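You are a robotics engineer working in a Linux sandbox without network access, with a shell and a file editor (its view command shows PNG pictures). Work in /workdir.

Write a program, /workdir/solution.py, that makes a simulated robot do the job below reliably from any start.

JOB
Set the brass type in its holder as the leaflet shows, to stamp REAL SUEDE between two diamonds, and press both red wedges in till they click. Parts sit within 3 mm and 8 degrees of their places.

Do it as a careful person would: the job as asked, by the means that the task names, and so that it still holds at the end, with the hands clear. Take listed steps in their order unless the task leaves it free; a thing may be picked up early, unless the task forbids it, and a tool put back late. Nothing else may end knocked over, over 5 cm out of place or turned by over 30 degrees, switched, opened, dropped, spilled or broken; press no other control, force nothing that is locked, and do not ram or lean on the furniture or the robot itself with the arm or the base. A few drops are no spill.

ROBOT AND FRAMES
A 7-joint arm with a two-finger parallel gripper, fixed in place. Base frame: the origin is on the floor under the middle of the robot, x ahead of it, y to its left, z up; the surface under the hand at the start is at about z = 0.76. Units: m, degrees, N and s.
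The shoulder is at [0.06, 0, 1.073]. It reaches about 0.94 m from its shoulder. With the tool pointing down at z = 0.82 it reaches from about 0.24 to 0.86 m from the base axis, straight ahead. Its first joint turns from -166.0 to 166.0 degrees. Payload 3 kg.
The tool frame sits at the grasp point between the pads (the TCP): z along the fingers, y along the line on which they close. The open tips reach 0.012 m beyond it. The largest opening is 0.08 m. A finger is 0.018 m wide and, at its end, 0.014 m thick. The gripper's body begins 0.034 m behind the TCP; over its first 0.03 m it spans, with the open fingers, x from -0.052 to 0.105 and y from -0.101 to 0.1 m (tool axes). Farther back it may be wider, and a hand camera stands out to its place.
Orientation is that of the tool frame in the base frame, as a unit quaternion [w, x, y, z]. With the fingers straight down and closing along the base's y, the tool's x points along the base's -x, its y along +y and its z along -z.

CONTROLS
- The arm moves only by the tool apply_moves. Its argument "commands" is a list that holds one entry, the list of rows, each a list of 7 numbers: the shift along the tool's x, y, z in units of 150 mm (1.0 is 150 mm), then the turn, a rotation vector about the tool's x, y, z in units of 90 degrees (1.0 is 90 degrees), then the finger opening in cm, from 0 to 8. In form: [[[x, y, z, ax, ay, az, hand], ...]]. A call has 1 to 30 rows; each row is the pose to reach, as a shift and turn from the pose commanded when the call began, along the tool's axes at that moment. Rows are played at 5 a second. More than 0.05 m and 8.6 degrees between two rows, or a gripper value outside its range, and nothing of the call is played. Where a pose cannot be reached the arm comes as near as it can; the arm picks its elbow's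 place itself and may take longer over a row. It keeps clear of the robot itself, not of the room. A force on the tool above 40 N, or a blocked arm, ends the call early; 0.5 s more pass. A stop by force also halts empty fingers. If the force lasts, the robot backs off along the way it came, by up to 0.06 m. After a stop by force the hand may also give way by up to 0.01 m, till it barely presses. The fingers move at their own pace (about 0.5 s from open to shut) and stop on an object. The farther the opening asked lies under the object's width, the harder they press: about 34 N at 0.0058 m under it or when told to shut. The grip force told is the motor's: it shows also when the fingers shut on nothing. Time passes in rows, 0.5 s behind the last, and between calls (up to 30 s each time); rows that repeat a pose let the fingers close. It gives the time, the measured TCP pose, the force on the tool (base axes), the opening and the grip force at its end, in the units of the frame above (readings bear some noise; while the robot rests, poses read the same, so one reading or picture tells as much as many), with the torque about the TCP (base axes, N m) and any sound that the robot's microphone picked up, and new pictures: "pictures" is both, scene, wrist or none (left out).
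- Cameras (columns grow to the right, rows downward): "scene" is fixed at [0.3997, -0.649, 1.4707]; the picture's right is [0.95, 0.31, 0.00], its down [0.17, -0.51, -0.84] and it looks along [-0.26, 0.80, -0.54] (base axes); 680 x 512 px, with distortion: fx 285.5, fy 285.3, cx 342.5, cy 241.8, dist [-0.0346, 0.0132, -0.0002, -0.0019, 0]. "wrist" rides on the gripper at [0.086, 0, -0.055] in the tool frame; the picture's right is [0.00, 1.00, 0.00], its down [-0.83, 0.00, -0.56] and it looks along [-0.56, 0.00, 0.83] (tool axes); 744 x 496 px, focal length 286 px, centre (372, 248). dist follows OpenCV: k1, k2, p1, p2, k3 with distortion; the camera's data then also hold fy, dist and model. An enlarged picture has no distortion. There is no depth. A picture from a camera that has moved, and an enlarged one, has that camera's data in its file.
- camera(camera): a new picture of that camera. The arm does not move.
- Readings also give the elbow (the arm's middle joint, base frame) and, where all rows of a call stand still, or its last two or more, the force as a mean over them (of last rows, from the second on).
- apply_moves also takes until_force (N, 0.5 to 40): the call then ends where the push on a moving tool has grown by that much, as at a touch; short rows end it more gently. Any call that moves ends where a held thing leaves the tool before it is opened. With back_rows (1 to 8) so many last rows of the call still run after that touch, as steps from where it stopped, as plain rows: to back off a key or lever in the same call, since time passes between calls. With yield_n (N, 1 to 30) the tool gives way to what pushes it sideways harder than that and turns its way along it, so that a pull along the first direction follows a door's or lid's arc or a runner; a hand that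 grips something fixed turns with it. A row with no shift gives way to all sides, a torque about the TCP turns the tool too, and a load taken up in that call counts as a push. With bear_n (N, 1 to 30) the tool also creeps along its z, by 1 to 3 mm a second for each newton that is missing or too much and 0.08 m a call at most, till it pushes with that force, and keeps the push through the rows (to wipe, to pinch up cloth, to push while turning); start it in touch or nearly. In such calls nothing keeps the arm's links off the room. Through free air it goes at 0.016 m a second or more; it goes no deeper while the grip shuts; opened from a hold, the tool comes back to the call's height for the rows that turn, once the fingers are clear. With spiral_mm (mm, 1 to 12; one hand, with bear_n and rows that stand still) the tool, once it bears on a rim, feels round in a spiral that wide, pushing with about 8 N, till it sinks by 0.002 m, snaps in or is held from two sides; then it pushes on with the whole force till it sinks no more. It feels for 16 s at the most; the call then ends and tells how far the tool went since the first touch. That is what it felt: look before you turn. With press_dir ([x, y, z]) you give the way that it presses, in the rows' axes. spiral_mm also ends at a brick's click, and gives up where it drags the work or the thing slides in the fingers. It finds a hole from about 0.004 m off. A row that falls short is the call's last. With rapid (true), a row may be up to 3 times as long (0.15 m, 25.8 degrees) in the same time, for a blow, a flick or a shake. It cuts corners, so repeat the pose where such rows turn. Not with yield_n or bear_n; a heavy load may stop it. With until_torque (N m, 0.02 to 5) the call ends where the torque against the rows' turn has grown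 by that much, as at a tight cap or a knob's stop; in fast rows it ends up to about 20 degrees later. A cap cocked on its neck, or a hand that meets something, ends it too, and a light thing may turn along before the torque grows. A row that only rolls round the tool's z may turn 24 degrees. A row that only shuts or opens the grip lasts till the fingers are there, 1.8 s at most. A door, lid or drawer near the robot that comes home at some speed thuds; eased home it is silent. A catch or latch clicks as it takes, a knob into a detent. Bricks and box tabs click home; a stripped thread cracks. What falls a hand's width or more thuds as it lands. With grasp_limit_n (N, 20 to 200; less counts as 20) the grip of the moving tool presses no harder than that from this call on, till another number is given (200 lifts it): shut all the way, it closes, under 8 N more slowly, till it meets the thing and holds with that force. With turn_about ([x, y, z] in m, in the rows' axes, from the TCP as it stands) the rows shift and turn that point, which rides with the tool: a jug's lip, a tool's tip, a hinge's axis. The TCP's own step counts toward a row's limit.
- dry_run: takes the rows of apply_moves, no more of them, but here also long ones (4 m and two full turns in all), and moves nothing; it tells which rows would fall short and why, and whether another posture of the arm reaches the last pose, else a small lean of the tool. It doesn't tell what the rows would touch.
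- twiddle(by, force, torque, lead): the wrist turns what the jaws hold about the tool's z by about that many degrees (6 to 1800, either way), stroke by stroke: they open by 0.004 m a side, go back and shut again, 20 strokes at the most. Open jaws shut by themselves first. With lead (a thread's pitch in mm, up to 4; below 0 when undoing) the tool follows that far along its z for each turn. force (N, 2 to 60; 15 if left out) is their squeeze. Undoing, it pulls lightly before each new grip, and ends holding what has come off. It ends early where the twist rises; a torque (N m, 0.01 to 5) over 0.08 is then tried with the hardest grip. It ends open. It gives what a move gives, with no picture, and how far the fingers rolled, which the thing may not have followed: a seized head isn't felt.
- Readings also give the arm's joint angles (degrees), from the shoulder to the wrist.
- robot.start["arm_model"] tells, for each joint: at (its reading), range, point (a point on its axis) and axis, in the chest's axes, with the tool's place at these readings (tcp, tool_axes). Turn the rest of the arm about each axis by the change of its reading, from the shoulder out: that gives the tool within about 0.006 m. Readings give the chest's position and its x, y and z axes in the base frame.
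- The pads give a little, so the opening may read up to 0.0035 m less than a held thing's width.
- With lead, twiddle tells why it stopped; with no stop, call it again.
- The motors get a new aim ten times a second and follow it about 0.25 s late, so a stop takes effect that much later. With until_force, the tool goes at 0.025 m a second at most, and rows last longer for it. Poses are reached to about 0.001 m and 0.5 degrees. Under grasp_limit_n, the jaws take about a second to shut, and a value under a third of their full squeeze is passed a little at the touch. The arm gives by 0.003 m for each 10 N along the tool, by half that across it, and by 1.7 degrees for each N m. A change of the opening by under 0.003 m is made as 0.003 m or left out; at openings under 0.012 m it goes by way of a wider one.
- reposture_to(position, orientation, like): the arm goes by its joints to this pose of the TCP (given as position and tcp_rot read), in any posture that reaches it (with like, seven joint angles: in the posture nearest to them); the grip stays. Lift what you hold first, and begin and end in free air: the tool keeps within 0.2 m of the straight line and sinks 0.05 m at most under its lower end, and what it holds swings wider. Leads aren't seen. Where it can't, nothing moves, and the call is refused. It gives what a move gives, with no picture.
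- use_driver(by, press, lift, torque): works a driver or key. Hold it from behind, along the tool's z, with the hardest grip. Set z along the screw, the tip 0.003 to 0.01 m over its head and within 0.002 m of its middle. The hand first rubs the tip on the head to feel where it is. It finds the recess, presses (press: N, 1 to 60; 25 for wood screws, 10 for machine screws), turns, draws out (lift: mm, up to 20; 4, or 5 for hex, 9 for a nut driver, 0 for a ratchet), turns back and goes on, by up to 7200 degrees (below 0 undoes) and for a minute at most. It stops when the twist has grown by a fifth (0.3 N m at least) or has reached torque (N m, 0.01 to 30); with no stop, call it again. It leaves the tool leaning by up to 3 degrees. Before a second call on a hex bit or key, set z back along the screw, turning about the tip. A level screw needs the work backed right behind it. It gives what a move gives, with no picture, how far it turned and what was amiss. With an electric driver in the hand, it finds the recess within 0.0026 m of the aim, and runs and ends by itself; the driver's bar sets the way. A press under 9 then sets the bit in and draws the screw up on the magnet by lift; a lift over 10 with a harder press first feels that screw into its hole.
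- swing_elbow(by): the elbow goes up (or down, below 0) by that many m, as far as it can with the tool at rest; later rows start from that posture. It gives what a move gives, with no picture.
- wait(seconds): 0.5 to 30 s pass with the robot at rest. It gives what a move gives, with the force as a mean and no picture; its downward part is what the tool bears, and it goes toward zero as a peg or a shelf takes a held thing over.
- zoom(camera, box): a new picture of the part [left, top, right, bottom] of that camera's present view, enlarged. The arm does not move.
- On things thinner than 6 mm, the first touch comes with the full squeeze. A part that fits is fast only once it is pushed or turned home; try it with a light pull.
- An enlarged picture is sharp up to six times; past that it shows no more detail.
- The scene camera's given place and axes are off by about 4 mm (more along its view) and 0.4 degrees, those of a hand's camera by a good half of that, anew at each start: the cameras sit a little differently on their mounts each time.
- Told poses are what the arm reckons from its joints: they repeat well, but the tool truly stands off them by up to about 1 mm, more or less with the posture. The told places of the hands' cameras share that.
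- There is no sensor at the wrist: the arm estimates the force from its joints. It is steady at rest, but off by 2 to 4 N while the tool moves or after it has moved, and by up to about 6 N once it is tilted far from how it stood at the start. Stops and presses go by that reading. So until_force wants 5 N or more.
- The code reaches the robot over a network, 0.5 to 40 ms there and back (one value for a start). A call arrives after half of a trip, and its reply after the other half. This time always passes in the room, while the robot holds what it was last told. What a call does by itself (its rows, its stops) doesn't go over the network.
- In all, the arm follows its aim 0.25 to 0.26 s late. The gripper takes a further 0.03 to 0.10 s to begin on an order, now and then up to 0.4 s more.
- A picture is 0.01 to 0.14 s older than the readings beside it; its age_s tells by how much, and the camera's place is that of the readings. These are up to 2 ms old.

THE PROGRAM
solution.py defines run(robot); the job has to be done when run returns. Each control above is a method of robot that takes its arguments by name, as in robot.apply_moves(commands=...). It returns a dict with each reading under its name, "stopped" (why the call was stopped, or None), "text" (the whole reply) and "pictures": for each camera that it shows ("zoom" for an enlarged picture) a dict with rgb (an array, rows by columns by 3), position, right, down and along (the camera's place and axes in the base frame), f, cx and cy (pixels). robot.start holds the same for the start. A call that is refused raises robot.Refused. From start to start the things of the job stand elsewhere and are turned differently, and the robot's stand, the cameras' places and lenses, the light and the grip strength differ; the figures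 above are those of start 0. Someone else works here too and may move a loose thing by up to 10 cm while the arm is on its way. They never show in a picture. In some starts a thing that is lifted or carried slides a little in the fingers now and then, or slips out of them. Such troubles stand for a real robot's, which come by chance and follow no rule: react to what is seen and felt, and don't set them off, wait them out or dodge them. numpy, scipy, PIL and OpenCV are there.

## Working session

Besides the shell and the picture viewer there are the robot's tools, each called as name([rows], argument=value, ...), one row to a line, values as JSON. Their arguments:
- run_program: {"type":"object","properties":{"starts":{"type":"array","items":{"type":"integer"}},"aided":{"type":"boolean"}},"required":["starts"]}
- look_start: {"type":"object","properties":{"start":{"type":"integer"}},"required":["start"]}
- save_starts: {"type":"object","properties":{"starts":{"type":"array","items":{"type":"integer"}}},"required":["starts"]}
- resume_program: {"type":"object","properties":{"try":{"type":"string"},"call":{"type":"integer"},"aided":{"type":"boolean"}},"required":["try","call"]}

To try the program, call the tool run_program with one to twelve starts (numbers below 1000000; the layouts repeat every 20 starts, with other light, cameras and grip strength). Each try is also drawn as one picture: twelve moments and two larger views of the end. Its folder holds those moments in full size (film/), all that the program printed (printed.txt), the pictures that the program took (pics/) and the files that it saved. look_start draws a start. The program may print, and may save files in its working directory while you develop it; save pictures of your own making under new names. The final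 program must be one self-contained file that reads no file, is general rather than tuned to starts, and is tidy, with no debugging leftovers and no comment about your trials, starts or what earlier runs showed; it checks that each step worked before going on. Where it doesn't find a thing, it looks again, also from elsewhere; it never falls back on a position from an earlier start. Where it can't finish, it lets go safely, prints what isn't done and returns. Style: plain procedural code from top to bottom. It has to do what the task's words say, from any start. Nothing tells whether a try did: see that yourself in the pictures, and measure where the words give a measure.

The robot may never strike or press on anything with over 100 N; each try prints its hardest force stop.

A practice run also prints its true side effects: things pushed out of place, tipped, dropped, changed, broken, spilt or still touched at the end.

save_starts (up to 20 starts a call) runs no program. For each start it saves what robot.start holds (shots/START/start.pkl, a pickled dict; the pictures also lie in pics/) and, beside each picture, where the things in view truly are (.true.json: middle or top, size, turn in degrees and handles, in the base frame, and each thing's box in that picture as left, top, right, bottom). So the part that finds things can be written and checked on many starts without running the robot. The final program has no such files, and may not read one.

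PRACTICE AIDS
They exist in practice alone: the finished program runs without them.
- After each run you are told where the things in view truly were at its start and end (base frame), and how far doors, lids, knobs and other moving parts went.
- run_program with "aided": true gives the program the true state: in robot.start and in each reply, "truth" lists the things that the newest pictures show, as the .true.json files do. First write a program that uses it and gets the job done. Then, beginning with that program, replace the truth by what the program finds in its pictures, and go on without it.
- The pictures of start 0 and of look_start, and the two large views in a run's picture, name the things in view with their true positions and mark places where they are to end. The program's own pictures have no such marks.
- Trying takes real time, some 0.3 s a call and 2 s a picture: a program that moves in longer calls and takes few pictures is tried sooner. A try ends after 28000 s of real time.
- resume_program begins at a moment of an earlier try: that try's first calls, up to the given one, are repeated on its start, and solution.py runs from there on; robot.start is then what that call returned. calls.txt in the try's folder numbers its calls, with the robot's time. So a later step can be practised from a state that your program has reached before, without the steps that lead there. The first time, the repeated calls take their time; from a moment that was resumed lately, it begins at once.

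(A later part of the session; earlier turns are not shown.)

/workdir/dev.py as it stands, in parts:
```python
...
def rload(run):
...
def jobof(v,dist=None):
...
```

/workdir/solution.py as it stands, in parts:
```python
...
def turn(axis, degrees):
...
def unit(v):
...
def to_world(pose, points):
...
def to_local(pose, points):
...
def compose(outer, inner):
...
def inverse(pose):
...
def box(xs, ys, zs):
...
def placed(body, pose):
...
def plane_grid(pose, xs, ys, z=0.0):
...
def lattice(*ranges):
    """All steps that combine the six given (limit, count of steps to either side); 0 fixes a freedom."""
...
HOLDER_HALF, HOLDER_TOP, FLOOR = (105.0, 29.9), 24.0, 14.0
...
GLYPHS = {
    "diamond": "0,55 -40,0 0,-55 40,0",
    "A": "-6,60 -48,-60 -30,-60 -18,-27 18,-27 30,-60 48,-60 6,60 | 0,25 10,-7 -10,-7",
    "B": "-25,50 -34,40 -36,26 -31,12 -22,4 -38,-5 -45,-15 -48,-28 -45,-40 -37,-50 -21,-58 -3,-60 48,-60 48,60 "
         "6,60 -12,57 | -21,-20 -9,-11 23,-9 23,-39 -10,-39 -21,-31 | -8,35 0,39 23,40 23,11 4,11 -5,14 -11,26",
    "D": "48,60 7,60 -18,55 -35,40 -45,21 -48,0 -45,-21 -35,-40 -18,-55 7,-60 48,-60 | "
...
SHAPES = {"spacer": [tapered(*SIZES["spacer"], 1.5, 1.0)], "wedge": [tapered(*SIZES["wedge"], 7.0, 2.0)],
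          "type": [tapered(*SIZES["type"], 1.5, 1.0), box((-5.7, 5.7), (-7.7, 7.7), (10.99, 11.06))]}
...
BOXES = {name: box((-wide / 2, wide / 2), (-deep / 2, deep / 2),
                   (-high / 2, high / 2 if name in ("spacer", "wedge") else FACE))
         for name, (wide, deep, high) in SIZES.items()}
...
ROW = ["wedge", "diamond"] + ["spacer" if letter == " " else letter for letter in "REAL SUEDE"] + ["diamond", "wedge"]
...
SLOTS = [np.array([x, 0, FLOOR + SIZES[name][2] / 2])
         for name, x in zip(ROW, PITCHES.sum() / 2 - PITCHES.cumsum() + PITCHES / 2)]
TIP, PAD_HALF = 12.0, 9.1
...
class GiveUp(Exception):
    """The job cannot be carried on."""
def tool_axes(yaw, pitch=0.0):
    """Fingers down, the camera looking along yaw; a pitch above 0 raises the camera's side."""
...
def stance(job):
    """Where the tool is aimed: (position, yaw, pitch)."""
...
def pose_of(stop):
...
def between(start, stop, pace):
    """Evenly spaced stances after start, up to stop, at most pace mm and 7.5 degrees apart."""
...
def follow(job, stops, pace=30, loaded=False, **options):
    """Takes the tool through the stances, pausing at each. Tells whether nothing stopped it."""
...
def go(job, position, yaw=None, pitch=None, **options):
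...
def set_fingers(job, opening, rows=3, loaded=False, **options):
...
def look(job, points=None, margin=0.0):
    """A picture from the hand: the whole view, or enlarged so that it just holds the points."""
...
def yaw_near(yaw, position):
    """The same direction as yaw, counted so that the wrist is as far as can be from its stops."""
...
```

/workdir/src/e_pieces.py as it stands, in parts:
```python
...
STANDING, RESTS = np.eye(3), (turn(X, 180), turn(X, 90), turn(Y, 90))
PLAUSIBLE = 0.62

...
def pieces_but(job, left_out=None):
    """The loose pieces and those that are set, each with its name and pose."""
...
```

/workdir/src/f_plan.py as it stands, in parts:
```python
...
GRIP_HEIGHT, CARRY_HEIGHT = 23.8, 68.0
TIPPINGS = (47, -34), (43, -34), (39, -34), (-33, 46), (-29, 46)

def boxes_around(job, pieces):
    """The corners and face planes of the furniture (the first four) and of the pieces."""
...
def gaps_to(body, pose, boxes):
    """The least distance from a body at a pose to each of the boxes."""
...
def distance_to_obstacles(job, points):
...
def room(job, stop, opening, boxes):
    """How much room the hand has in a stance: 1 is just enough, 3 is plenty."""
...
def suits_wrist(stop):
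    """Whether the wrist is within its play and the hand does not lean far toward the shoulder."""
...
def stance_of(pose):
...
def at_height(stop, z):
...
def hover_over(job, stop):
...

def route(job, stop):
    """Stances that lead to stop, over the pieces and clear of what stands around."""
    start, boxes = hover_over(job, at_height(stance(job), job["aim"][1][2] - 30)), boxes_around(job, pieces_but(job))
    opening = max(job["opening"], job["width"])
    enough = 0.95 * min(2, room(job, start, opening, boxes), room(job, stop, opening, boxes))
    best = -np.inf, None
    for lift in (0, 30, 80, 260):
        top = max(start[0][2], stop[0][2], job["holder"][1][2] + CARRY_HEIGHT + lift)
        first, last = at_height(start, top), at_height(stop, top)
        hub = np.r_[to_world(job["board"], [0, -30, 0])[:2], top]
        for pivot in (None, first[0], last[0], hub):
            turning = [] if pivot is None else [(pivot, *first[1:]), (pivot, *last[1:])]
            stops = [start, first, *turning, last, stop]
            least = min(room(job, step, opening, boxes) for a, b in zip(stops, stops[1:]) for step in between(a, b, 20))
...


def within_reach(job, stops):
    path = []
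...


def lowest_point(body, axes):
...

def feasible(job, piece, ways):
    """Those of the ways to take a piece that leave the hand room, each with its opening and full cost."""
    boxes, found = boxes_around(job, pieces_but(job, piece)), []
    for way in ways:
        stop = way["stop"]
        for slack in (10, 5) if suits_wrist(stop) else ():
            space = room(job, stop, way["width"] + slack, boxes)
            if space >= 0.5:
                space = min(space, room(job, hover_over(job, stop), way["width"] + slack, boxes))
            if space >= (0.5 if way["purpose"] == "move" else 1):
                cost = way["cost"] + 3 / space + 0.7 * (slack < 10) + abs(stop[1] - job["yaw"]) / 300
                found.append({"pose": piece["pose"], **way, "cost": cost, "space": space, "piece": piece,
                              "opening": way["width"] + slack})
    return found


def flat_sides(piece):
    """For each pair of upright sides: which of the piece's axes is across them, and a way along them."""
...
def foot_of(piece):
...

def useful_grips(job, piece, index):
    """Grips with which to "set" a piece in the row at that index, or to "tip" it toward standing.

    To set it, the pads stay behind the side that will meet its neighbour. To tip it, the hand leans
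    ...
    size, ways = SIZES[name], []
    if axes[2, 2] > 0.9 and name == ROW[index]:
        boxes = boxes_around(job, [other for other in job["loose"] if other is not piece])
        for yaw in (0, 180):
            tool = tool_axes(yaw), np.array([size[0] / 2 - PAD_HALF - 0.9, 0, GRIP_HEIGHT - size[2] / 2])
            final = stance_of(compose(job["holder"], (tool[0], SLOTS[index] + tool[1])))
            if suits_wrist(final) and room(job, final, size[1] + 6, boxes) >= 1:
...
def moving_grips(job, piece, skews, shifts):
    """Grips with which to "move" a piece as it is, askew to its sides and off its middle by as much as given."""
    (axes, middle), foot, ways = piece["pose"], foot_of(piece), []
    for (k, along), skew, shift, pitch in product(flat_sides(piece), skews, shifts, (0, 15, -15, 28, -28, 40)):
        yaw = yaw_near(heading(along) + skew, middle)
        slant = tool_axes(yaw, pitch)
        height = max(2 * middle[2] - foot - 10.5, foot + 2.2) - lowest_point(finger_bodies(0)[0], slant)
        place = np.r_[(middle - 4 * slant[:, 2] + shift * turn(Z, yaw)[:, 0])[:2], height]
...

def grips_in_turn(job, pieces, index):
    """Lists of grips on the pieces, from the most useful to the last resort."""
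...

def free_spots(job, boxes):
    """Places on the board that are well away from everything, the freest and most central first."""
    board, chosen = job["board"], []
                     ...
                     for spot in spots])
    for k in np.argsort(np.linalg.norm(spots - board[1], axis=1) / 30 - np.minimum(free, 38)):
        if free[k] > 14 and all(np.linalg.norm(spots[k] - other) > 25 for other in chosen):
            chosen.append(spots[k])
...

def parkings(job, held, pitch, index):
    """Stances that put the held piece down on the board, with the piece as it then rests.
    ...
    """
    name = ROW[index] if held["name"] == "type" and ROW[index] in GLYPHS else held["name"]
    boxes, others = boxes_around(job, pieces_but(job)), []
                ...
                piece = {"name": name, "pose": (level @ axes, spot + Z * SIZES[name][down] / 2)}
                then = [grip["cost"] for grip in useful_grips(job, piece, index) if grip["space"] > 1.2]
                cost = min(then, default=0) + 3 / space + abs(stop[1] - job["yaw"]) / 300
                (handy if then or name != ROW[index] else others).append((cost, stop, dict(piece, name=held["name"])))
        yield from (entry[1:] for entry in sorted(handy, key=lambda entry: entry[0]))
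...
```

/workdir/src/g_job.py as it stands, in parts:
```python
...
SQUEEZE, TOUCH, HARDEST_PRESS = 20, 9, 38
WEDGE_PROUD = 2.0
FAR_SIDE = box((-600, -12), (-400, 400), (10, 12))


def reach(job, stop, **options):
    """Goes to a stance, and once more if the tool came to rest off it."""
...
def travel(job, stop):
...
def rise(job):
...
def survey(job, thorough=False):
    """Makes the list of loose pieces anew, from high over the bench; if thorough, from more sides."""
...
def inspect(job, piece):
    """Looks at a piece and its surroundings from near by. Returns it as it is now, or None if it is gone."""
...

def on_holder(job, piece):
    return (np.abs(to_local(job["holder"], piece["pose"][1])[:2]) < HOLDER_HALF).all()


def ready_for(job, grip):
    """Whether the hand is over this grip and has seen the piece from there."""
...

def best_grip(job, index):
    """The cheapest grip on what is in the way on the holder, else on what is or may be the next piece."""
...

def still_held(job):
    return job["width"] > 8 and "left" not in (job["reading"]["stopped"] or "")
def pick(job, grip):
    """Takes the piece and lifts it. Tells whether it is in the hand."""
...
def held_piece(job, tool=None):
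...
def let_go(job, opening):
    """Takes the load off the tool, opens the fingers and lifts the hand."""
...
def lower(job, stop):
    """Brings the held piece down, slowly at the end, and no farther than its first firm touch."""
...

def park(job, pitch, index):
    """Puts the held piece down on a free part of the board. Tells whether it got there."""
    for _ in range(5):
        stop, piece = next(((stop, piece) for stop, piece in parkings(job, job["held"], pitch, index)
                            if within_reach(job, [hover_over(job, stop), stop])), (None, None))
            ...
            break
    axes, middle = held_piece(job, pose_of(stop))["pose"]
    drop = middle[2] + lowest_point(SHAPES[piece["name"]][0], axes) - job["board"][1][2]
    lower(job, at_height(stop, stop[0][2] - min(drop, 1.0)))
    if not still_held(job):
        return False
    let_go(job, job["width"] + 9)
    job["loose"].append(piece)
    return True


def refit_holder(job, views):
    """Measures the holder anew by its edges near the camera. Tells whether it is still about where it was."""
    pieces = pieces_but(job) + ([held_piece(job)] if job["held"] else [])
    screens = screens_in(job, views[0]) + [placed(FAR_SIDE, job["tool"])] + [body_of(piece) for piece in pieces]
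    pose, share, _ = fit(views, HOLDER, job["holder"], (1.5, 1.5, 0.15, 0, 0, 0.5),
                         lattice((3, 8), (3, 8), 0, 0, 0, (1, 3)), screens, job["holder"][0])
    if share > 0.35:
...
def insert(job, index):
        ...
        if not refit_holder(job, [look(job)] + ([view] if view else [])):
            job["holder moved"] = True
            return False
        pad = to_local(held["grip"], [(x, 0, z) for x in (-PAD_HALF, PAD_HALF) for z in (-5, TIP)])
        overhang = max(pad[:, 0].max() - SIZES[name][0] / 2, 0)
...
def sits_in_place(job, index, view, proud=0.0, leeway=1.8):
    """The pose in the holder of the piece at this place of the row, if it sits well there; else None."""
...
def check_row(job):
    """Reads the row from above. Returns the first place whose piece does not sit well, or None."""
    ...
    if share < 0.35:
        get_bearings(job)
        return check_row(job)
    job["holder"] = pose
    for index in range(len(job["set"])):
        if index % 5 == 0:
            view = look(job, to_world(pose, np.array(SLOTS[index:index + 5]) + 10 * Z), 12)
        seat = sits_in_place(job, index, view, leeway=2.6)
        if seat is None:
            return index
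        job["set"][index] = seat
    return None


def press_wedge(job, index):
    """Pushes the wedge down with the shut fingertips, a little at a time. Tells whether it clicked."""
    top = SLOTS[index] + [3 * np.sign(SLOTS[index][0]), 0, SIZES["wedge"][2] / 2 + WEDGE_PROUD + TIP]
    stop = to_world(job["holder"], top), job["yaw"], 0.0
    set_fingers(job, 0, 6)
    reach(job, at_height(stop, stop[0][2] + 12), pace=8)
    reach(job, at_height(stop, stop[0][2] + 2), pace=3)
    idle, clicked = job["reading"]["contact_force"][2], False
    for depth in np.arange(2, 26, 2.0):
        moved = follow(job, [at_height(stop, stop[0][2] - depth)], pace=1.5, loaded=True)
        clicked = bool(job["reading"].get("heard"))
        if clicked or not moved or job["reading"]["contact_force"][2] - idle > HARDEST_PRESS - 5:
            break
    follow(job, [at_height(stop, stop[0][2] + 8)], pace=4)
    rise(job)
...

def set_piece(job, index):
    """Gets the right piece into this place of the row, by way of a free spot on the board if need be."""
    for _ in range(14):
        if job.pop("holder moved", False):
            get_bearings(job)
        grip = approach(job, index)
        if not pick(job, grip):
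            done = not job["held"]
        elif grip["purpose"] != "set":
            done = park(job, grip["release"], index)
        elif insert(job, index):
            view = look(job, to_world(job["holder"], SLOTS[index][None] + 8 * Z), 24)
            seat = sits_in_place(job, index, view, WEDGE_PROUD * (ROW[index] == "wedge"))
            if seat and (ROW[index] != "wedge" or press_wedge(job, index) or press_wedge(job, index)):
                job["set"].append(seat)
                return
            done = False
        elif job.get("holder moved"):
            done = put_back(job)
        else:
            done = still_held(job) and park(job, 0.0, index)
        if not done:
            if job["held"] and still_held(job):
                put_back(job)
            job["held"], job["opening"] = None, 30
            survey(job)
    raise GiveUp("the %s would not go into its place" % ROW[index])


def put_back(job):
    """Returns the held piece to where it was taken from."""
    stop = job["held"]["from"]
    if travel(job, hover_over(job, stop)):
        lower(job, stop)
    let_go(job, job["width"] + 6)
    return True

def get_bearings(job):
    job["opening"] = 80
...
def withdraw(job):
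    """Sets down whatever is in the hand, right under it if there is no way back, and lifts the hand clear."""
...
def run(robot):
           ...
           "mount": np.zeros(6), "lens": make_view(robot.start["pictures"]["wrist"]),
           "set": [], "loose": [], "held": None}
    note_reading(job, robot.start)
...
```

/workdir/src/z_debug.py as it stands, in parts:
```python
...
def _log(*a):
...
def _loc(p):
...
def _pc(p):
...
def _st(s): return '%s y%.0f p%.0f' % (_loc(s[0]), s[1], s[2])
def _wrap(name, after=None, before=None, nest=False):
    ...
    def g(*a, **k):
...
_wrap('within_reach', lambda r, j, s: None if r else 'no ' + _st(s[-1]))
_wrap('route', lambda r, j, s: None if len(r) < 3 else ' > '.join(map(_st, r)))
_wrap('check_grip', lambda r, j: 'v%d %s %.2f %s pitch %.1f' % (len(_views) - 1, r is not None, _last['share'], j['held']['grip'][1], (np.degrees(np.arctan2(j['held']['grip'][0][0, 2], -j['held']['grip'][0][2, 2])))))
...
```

View /workdir/pics/m.png

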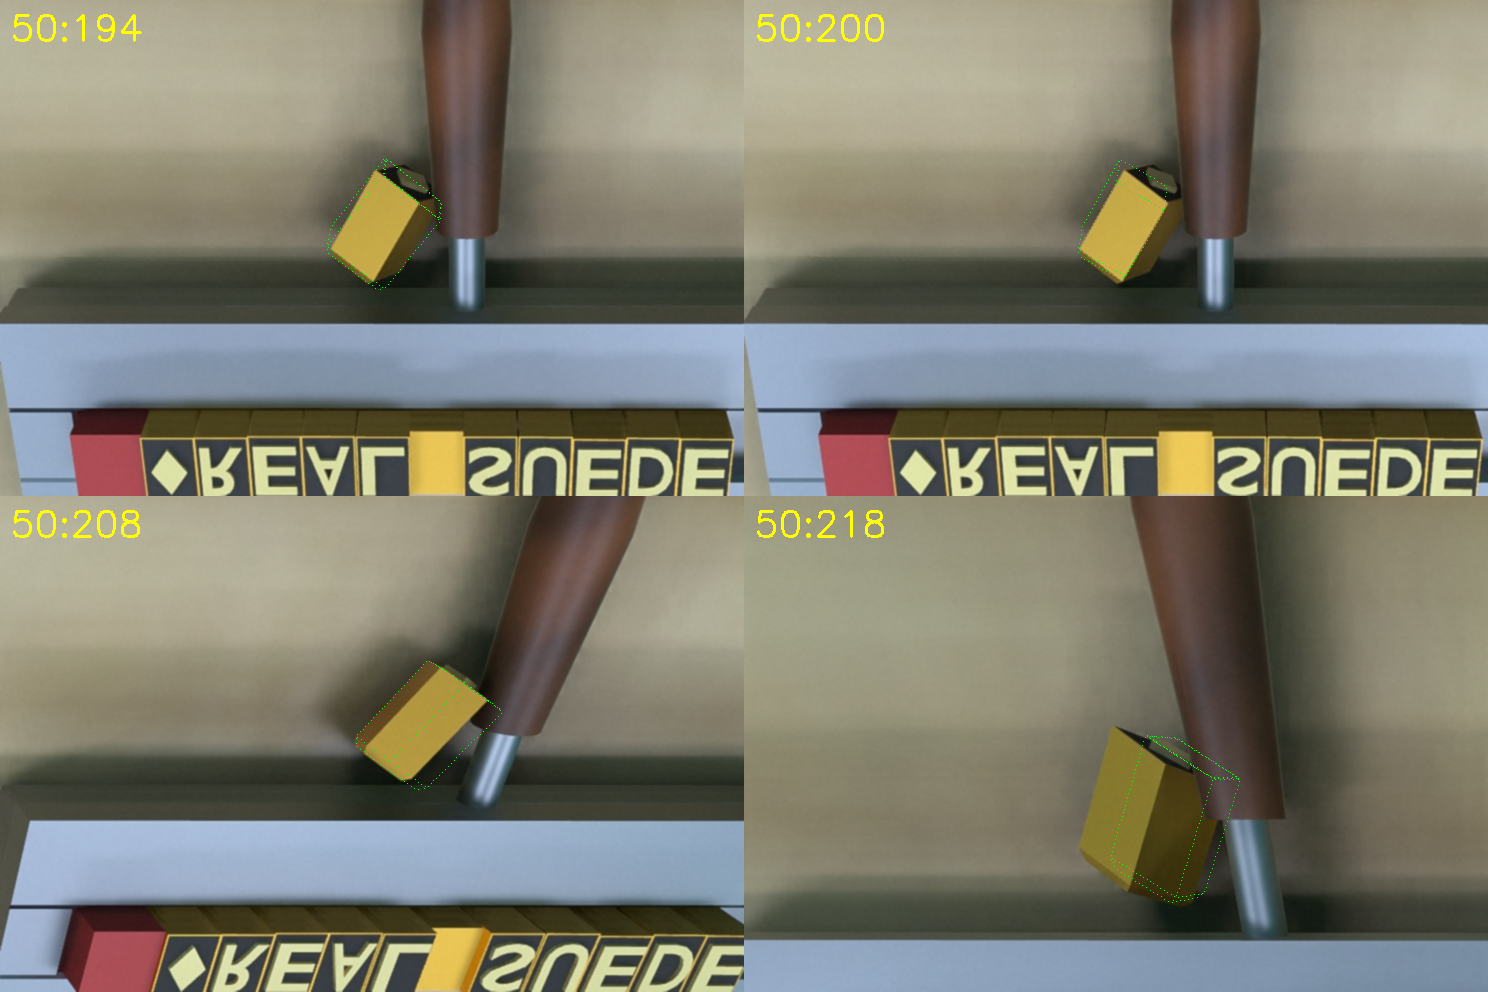

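```bash
cd /workdir
python3 - <<'EOF'
def rep(a,b):
    global s
    assert s.count(a)==1,(a,s.count(a)); s=s.replace(a,b)
p='src/f_plan.py'; s=open(p).read()
a=s.index('def route('); b=s.index('def within_reach')
s=s[:a]+'''def lane(job, start, end):
    """Two points by way of which a carried piece passes least over places where its fall would do harm."""
    holder = job["holder"]
    xs, ys = np.arange(-450, 451, 5.0), np.arange(-250, 251, 5.0)
    ground = plane_grid(holder, xs, ys, 15)
    x, y = np.meshgrid(xs, ys)
    harm = 1 + 12 * np.exp(-(x ** 2 + (y + 48) ** 2) / 28 ** 2) + 4 * (np.hypot(x, y - np.clip(y, -113, -30)) < 22)
    harm += (np.abs(x) < HOLDER_HALF[0]) * ((np.abs(y) < HOLDER_HALF[1] + 8) + 4 * (np.abs(y) < 12))
    harm += 6 * (distance_to_obstacles(job, ground.reshape(-1, 3)).reshape(x.shape) < 45)
    for piece in job["loose"]:
        apart = np.linalg.norm((ground - piece["pose"][1])[..., :2], axis=-1)
        harm += (4 if piece["name"] in ROW else 14) * np.exp(-(apart / 20) ** 2)
    nodes = np.array([to_local(holder, start)[:2], *product(range(-300, 301, 25), range(-116, 41, 17)),
                      to_local(holder, end)[:2]])
    cells = np.rint((np.linspace(nodes[:, None], nodes, 40) - [xs[0], ys[0]]) / 5).astype(int)
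    length = np.linalg.norm(nodes[:, None] - nodes, axis=-1)
    cost = length * harm[cells[..., 1].clip(0, len(ys) - 1), cells[..., 0].clip(0, len(xs) - 1)].mean(0)
    cost += 15 * (length > 0)
    best = np.unravel_index((cost[0, :, None] + cost + cost[:, -1]).argmin(), cost.shape)
    return to_world(holder, np.c_[nodes[list(best)], [0, 0]])


def route(job, stop):
    """Stances that lead to stop, over the pieces and clear of what stands around."""
    start = at_height(stance(job), max(job["aim"][1][2], job["holder"][1][2] + CARRY_HEIGHT))
    boxes, opening = boxes_around(job, pieces_but(job)), max(job["opening"], job["width"])
    enough = 0.95 * min(2, room(job, start, opening, boxes), room(job, stop, opening, boxes))
    hub = to_world(job["board"], [0, -30, 0])
    turnings = [(start[0], stop[0]), (start[0], start[0]), (stop[0], stop[0]), (hub, hub)]
    detours = [[(begin, *start[1:]), (finish, *stop[1:])] for begin, finish in turnings]
    if job["held"]:
        vias = lane(job, start[0], stop[0])
        legs = np.linalg.norm(np.diff([start[0], *vias, stop[0]], axis=0)[:, :2], axis=1) + 0.1
        detours = [[(via, *(np.array(start[1:]) * (1 - part) + np.array(stop[1:]) * part))
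                    for via, part in zip(vias, parts)] for parts in (legs.cumsum() / legs.sum(), (0, 1), (0, 0))
                   ] + detours
    best = -np.inf, None
    for lift, detour in product((0, 30, 80, 260), detours):
        top = max(start[0][2], stop[0][2], job["holder"][1][2] + CARRY_HEIGHT + lift)
        stops = [start, *(at_height(step, top) for step in (start, *detour, stop)), stop]
        stops = [b for a, b in zip([stance(job)] + stops, stops) if np.abs(np.r_[a] - np.r_[b]).max() > 0.3]
        least = min((room(job, step, opening, boxes) for a, b in zip([start] + stops, stops)
                     for step in between(a, b, 20)), default=enough)
        if least >= enough:
            return stops
        best = max(best, (least, stops), key=lambda entry: entry[0])
    if best[0] < 0.5:
        raise GiveUp("there is no clear way for the hand")
    return best[1]


'''+s[b:]
rep('''def useful_grips(job, piece, index):
    """Grips with which to "set" a piece in the row at that index, or to "tip" it toward standing.
''','''def useful_grips(job, piece, goal):
    """Grips with which to "set" a piece down as the goal has it, or to "tip" it toward standing.
''')
rep('name == ROW[index]:\n        boxes','name == goal["name"]:\n        boxes')
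rep('stance_of(compose(job["holder"], (tool[0], SLOTS[index] + tool[1])))','stance_of(compose(goal["pose"], tool))')
rep('''    (axes, middle), foot, ways = piece["pose"], foot_of(piece), []
''','''    (axes, middle), foot, ways = piece["pose"], foot_of(piece), []
    rim = job["holder"][1][2] + HOLDER_TOP + 0.4 if on_holder(job, piece) else foot
''')
rep('foot + 2.2) - lowest_point','foot + 2.2, rim) - lowest_point')
rep('''def flat_sides(''','''def on_holder(job, piece):
    return (np.abs(to_local(job["holder"], piece["pose"][1])[:2]) < HOLDER_HALF).all()


def flat_sides(''')
a=s.index('def grips_in_turn'); b=s.index('def free_spots')
s=s[:a]+'''def drags(job, piece):
    """Ways to "drag" a piece out of a tight spot, with the shut fingertips on its top."""
    (axes, middle), boxes = piece["pose"], boxes_around(job, pieces_but(job, piece))

    def openness(pull):
        gaps = [np.delete(gaps_to(BOXES[piece["name"]], (axes, middle + part * pull), boxes), [2, 3]).min()
                for part in (0.2, 0.5, 1)]
        return np.minimum(gaps, 25) @ [3, 1.5, 1] + min(distance_to_obstacles(job, (middle + pull)[None])[0], 60)

    pull = max((DRAG * turn(Z, angle)[:, 0] for angle in range(0, 360, 20)), key=openness)
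    ways = []
    for yaw, pitch, ahead in product(range(0, 360, 30), (0, 20, -20), (0, 4, 8, 12)):
        slant = tool_axes(yaw, pitch)
        touch = np.r_[(middle + ahead * unit(pull))[:2], 2 * middle[2] - foot_of(piece) - 1]
        stop = stance_of((slant, touch - slant @ [-PAD_HALF * np.sign(pitch), 0, TIP]))
        if suits_wrist(stop) and room(job, (stop[0] + pull, *stop[1:]), 0, boxes) >= 1:
            ways.append({"purpose": "drag", "cost": ahead / 2 + abs(pitch) / 15, "stop": stop, "pull": pull})
    return feasible(job, piece, ways)


def grips_in_turn(job, pieces, goal, stuck):
    """Lists of grips on the pieces, from the most useful to the last resort; only that, if they are stuck."""
    if not stuck:
        yield [grip for piece in pieces for grip in useful_grips(job, piece, goal)]
        for skews, shifts in (((0,), (0, -5, 5)), ((-40, -28, -14, 14, 28, 40), (0, -4, 4, -8, 8))):
            yield [grip for piece in pieces for grip in moving_grips(job, piece, skews, shifts)]
    yield [grip for piece in pieces for grip in drags(job, piece)]


'''+s[b:]
a=s.index('def feasible'); b=s.index('def on_holder')
s=s[:a]+'''def feasible(job, piece, ways):
    """Those of the ways to take a piece that leave the hand room, each with its opening and full cost."""
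    boxes, found = boxes_around(job, pieces_but(job, piece)), []
    for way in ways:
        stop, least = way["stop"], 1 if way["purpose"] in ("set", "tip") else 0.5
        openings = [(way["width"] + 10, 0), (way["width"] + 5, 0.7)] if "width" in way else [(0, 0)]
        for opening, penalty in openings if suits_wrist(stop) else ():
            space = room(job, stop, opening, boxes)
            if space >= least and room(job, hover_over(job, stop), opening, boxes) >= least:
                cost = way["cost"] + penalty + 3 / space + abs(stop[1] - job["yaw"]) / 300
                found.append({"pose": piece["pose"], **way, "cost": cost, "space": space, "piece": piece,
                              "opening": opening})
    return found


'''+s[b:]
rep('TIPPINGS =','DRAG = 32.0\nTIPPINGS =')
rep('the freest and most central first.','the freest and nearest first.')
rep('''    for k in np.argsort(np.linalg.norm(spots - board[1], axis=1) / 30 - np.minimum(free, 38)):
''','''    away = np.linalg.norm(spots - board[1], axis=1) + np.linalg.norm(spots - job["aim"][1], axis=1)
    for k in np.argsort(away / 60 - np.minimum(free, 38)):
''')
rep('def parkings(job, held, pitch, index):','def parkings(job, held, pitch, goal):')
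rep('name = ROW[index] if held["name"] == "type" and ROW[index] in GLYPHS else held["name"]','name = goal["name"] if held["name"] == "type" and goal["name"] in GLYPHS else held["name"]')
rep('useful_grips(job, piece, index) if grip','useful_grips(job, piece, goal) if grip')
rep('(handy if then or name != ROW[index] else others).append((cost, stop, dict(piece, name=held["name"])))',
    'piece["name"] = held["name"]\n                (handy if then or name != goal["name"] else others).append((cost, stop, piece))')
open(p,'w').write(s)

p='src/e_pieces.py'; s=open(p).read()
rep('PLAUSIBLE = 0.62','PLAUSIBLE, CERTAIN = 0.55, 1.1')
open(p,'w').write(s)

p='src/g_job.py'; s=open(p).read()
rep('FAR_SIDE = box((-600, -12), (-400, 400), (10, 12))\n','')
rep(' + [placed(FAR_SIDE, job["tool"])]','')
rep('"""Measures the holder anew by its edges near the camera.','"""Measures anew from near by where the channel runs.')
rep('''(1.5, 1.5, 0.15, 0, 0, 0.5),
                         lattice((3, 8), (3, 8), 0, 0, 0, (1, 3))''','''(0, 1.5, 0.15, 0, 0, 0.5),
                         lattice(0, (3, 8), 0, 0, 0, (1, 3))''')
a=s.index('def on_holder'); b=s.index('def ready_for'); s=s[:a]+s[b:]
a=s.index('def best_grip'); b=s.index('def still_held')
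s=s[:a]+'''def best_grip(job, goal, stuck):
    """The cheapest grip on what is in the way on the holder, else on what is, or may be, the goal's piece."""
    name, loose = goal["name"], job["loose"]
    in_the_way = sorted((piece for piece in loose if on_holder(job, piece)),
                        key=lambda piece: to_local(job["holder"], piece["pose"][1])[0])
    brass = [piece for piece in loose if piece["name"] in ("type", "spacer") and name != "wedge"]
    groups = [[piece] for piece in in_the_way] + [
        [piece for piece in loose if piece["name"] == name],
        [piece for piece in brass if piece["name"] == "type" and name in GLYPHS or piece.get("score", 2) < CERTAIN]]
    for group in groups:
        for grips in grips_in_turn(job, group, goal, stuck):
            for grip in sorted(grips, key=lambda grip: grip["cost"] - 1.2 * ready_for(job, grip))[:25]:
                if within_reach(job, [hover_over(job, grip["stop"]), grip["stop"]]):
                    return grip
    return None


def approach(job, goal, stuck):
    """Brings the hand over a piece, with a grip that rests on a look taken from there."""
    job["inspected"], searches = None, 0
    for attempt in range(16):
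        grip = best_grip(job, goal, stuck)
        if grip is None:
            searches += 1
            if searches > 3:
                break
            survey(job, thorough=searches > 1)
            continue
        job["opening"] = grip["opening"]
        if ready_for(job, grip):
            return grip
        seen_thrice = attempt - searches > 2 and grip["piece"] is job["inspected"]
        job["inspected"] = None
        if travel(job, hover_over(job, grip["stop"])):
            if seen_thrice:
                return grip
            job["inspected"] = inspect(job, grip["piece"])
            if job["inspected"] is None:
                survey(job)
    raise GiveUp("no %s was found that the hand can take" % goal["name"])


def drag(job, grip):
    """Sets the shut fingertips on a piece and draws it along to where there is more room."""
    stop = grip["stop"]
    set_fingers(job, 0, 6)
    reach(job, hover_over(job, stop))
    if follow(job, [at_height(stop, stop[0][2] + 12)], pace=6, until_force=TOUCH):
        follow(job, [at_height(stop, stop[0][2] - 5)], pace=1, loaded=True, until_force=TOUCH - 2)
    go(job, job["aim"][1] + grip["pull"] - 2 * Z, pace=3, loaded=True, until_force=2 * TOUCH)
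    rise(job)


'''+s[b:]
rep('def park(job, pitch, index):','def park(job, pitch, goal):')
rep('parkings(job, job["held"], pitch, index)','parkings(job, job["held"], pitch, goal)')
rep('''    axes, middle = held_piece(job, pose_of(stop))["pose"]
    drop = middle[2] + lowest_point(SHAPES[piece["name"]][0], axes) - job["board"][1][2]
    lower(job, at_height(stop, stop[0][2] - min(drop, 1.0)))
    if not still_held(job):
        return False
    let_go(job, job["width"] + 9)
    job["loose"].append(piece)
    return True
''','''    return put_down(job, stop, piece)
''')
rep('''def park(job, pitch, goal):''','''def put_down(job, stop, piece):
    """Lowers the held piece onto the board under this stance and lets go. Tells whether it got there."""
    axes, middle = held_piece(job, pose_of(stop))["pose"]
    drop = middle[2] + lowest_point(SHAPES[piece["name"]][0], axes) - job["board"][1][2]
    lower(job, at_height(stop, stop[0][2] - min(drop, 1.0)))
    if not still_held(job):
        return False
    let_go(job, job["width"] + 9)
    job["loose"].append(piece)
    return True


def put_back(job):
    """Returns the held piece to where it was taken from."""
    stop = job["held"]["from"]
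    if travel(job, hover_over(job, stop)):
        lower(job, stop)
    let_go(job, job["width"] + 6)


def take_stock(job):
    """After a mishap: empties the hand and looks where everything is now."""
    if job["held"] and still_held(job):
        put_back(job)
    job["held"], job["opening"], job["mishap"] = None, 30, True
    rise(job)
    survey(job)


def park(job, pitch, goal):''')
a=s.index('def refit_holder')
s=s[:a]+'''def fetch(job, goal):
    """Gets the goal's piece upright into the hand, first freeing it or standing it up if need be."""
    misses = 0
    for _ in range(24):
        grip = approach(job, goal, stuck=misses == 2)
        misses %= 3
        if grip["purpose"] == "drag":
            drag(job, grip)
            take_stock(job)
            misses = 0
        elif not pick(job, grip):
            misses += 1
            if job["held"]:
                take_stock(job)
        elif grip["purpose"] == "set":
            return
        elif park(job, grip["release"], goal):
            misses = 0
        else:
            take_stock(job)
    raise GiveUp("the %s could not be taken upright" % goal["name"])


# ---------------------------------------------------------------- setting the row

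'''+s[a:]
rep('''        grip = approach(job, goal, stuck=misses == 2)
        misses %= 3
''','''        grip = approach(job, goal, stuck=misses == 3)
''')
rep('''            job["holder moved"] = True
            return False
''','''            put_back(job)
            get_bearings(job)
            return False
''')
a=s.index('def set_piece'); b=s.index('def get_bearings')
s=s[:a]+'''def set_piece(job, index):
    """Gets the right piece into this place of the row, and presses it home if it is a wedge."""
    wedge = ROW[index] == "wedge"
    for _ in range(12):
        goal = {"name": ROW[index], "pose": compose(job["holder"], (STANDING, SLOTS[index]))}
        fetch(job, goal)
        if insert(job, index):
            view = look(job, goal["pose"][1][None] + 8 * Z, 24)
            seat = sits_in_place(job, index, view, WEDGE_PROUD * wedge)
            if seat and (not wedge or press_wedge(job, index) or press_wedge(job, index)):
                job["set"].append(seat)
                return
        elif job["held"] and still_held(job) and park(job, 0.0, goal):
            continue
        take_stock(job)
    raise GiveUp("the %s would not go into its place" % ROW[index])


def restore(job, home):
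    """Stands a spare letter on its old place again, if a falling piece has upset it."""
    for _ in range(5):
        for piece in job["loose"]:
            axes, shift = compose(inverse(home["pose"]), piece["pose"])
            if piece["name"] == home["name"] and np.linalg.norm(shift) < 35 and (
                    abs(axes[0, 0]) if home["name"] == "O" else axes[0, 0]) > np.cos(np.radians(20)):
                return
        fetch(job, home)
        stop = stance_of(compose(home["pose"], inverse(job["held"]["grip"])))
        if travel(job, hover_over(job, stop)) and still_held(job):
            put_down(job, stop, home)
        take_stock(job)
    raise GiveUp("the spare %s could not be stood on its place again" % home["name"])


'''+s[b:]
a=s.index('    try:\n        get_bearings')
s=s[:a]+'''    try:
        get_bearings(job)
        spares = [piece for piece in job["loose"] if piece["name"] in GLYPHS and piece["name"] not in ROW]
        for _ in range(3):
            while len(job["set"]) < len(ROW) - 1:
                set_piece(job, len(job["set"]))
            fault = check_row(job)
            if not fault:
                break
            del job["set"][fault:]
            survey(job)
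        else:
            raise GiveUp("the row would not stay in place")
        set_piece(job, len(ROW) - 1)
        if job["mishap"]:
            survey(job)
            for home in spares if any(piece["name"] == "type" or piece["name"] in GLYPHS for piece in job["loose"]) else ():
                restore(job, home)
        fault = check_row(job)
        if fault is None:
            print("Done: the row is set and both wedges have clicked.")
        else:
            print("Not done: piece %d from the right (%s) does not sit well." % (fault + 1, ROW[fault]))
    except (GiveUp, robot.Refused) as trouble:
        print("Not done: %s. Still to set: %s." % (trouble, ", ".join(ROW[len(job["set"]):]) or "nothing"))
        withdraw(job)
'''
rep('for home in spares if any(piece["name"] == "type" or piece["name"] in GLYPHS for piece in job["loose"]) else ():','for home in spares:')
rep('"set": [], "loose": [], "held": None}','"set": [], "loose": [], "held": None, "mishap": False}')
open(p,'w').write(s)
p='src/z_debug.py'; s=open(p).read()
rep("_wrap('route', lambda r, j, s: None if len(r) < 3 else ' > '.join(map(_st, r)))","_wrap('route', lambda r, j, s: None if len(r) < 2 else ' > '.join(map(_st, r)))\n_wrap('drag', lambda r, j, g: '%s pull %s' % (_st(g['stop']), j['holder'][0].T @ g['pull']))\n_wrap('restore', None, lambda j, h: _pc(h))")
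open(p,'w').write(s)
EOF
cat > drop_harness.py <<'EOF'


# test harness: lets go of each piece once, in flight, over an awkward place
_rng = np.random.default_rng(); _dropped = set(); _insert = insert
def insert(job, index):
    if index in _dropped or index == 0: return _insert(job, index)
    _dropped.add(index); kind = KINDS[(index + _K0) % len(KINDS)]; u = _rng.uniform; sg = _rng.choice([-1, 1]); yaw = job['yaw']
    if kind == 'corner': p = [sg * u(5, 25), u(-60, -35)]
    elif kind == 'wall': p = [u(-110, 110), sg * u(25, 40)]
    elif kind == 'channel': p = [u(-80, SLOTS[index][0]), u(-2, 2)]; yaw = stance_of(compose(compose(job['holder'], (STANDING, SLOTS[index])), inverse(job['held']['grip'])))[1] + u(-6, 6)
    elif kind == 'holder': p = [u(-90, 90), u(-14, 14)]
    else:
        c = [q for q in job['loose'] if (q['name'] not in ROW) == (kind == 'spare') and _loc(q['pose'][1])[1] < 0] or job['loose']
        p = _loc(c[_rng.integers(len(c))]['pose'][1])[:2] + u(-9, 9, 2)
    at = to_world(job['holder'], [*p, 68]); at[:2] -= (tool_axes(yaw) @ job['held']['grip'][1])[:2]
    _log('FORCED', kind, np.round(p))
    if travel(job, (at, yaw_near(yaw, at), 0.0)):
        job['opening'] = 30; go(job, at + 14 * turn(Z, u(0, 360))[:, 0], pace=u(3, 14)); set_fingers(job, 0, 5)
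    job['width'] = 0
    return False
KINDS = ['corner', 'channel', 'wall', 'holder', 'spare', 'channel', 'piece']; _K0 = _rng.integers(7)
EOF
cat > build.sh <<'EOF'
#!/bin/bash
cd /workdir
if [ "$1" = final ]; then cat src/[a-y]_*.py > solution.py; else cat src/[a-z]_*.py > solution.py; fi
if [ "$1" = drop ]; then cat drop_harness.py >> solution.py; fi
python3 -c "compile(open('solution.py').read(),'s','exec')"
EOF
cat > t24.py <<'EOF'
from dev import *
V,dist=rload('018_start50'); v=V[196]; j=jobof(v,dist); j.update(yaw=45.,pitch=0.)
p=[p for p in j['loose'] if p['name']=='type'][0]; goal={'name':'diamond','pose':compose(j['holder'],(STANDING,SLOTS[12]))}
t=time.time()
for gs in grips_in_turn(j,[p],goal,False):
    print(len(gs),time.time()-t,[(g['purpose'],round(g['cost'],1),to_local(j['holder'],g['stop'][0]),np.round(g['stop'][1:]),j['holder'][0].T@g.get('pull',Z)) for g in sorted(gs,key=lambda g:g['cost'])[:2]])
j=jobof(V[60],dist); H=j['holder']
for a,b in (((198,-35),(-6,0)),((-198,-101),(60,0)),((284,31),(6,0)),((-155,31),(-60,-85)),((60,-85),(-70,0)),((284,-35),(-81,0))):
    j2=dict(j,loose=[q for q in j['loose'] if np.linalg.norm(to_local(H,q['pose'][1])[:2]-a)>15]); t=time.time()
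    print(a,to_local(H,lane(j2,to_world(H,[*a,68]),to_world(H,[*b,68])))[:,:2].round().tolist(),b,round(time.time()-t,2))
EOF
python3 t24.py
```

```text
0 0.0009508132934570312 []
0 0.07074451446533203 []
0 0.9070796966552734 []
41 1.111285924911499 [('drag', np.float64(4.7), array([ 25.37, -50.02,  25.45]), array([120.,  20.]), array([ 26.14, -18.46,   0.  ])), ('drag', np.float64(4.8), array([ 21.08, -48.85,  23.06]), array([-30.,   0.]), array([ 26.14, -18.46,   0.  ]))]
(198, -35) [[150.0, 20.0], [0.0, 20.0]] (-6, 0) 0.13
(-198, -101) [[-100.0, 20.0], [50.0, 20.0]] (60, 0) 0.07
(284, 31) [[225.0, 3.0], [25.0, 20.0]] (6, 0) 0.07
(-155, 31) [[-155.0, 31.0], [-155.0, 31.0]] (-60, -85) 0.07
(60, -85) [[25.0, -99.0], [-50.0, -99.0]] (-70, 0) 0.07
(284, -35) [[300.0, 3.0], [-50.0, 20.0]] (-81, 0) 0.07
```

```bash
cd /workdir && ls && wc -l src/*.py && cat build.sh
```

```text
build.sh
dev.py
drop_harness.py
e1.py
e2.py
e3.py
e4.py
f.sh
glyphs.pkl
good_v1.py
good_v2.py
lib0.py
mont.py
mounts.pkl
odd.py
pics
runs
shots
show.py
solution.py
src
start0
t1.py
t10.py
t11.py
t12.py
t13.py
t14.py
t15.py
t16.py
t17.py
t18.py
t19.py
t2.py
t20.py
t21.py
t22.py
t23.py
t24.py
t3.py
t4.py
t5.py
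t6.py
t7.py
t8.py
t9.py
tab.py
util.py
  246 src/a_geom.py
   98 src/b_models.py
  101 src/c_robot.py
  211 src/d_site.py
  198 src/e_pieces.py
  278 src/f_plan.py
  453 src/g_job.py
   63 src/z_debug.py
 1648 total
#!/bin/bash
cd /workdir
if [ "$1" = final ]; then cat src/[a-y]_*.py > solution.py; else cat src/[a-z]_*.py > solution.py; fi
if [ "$1" = drop ]; then cat drop_harness.py >> solution.py; fi
python3 -c "compile(open('solution.py').read(),'s','exec')"
```

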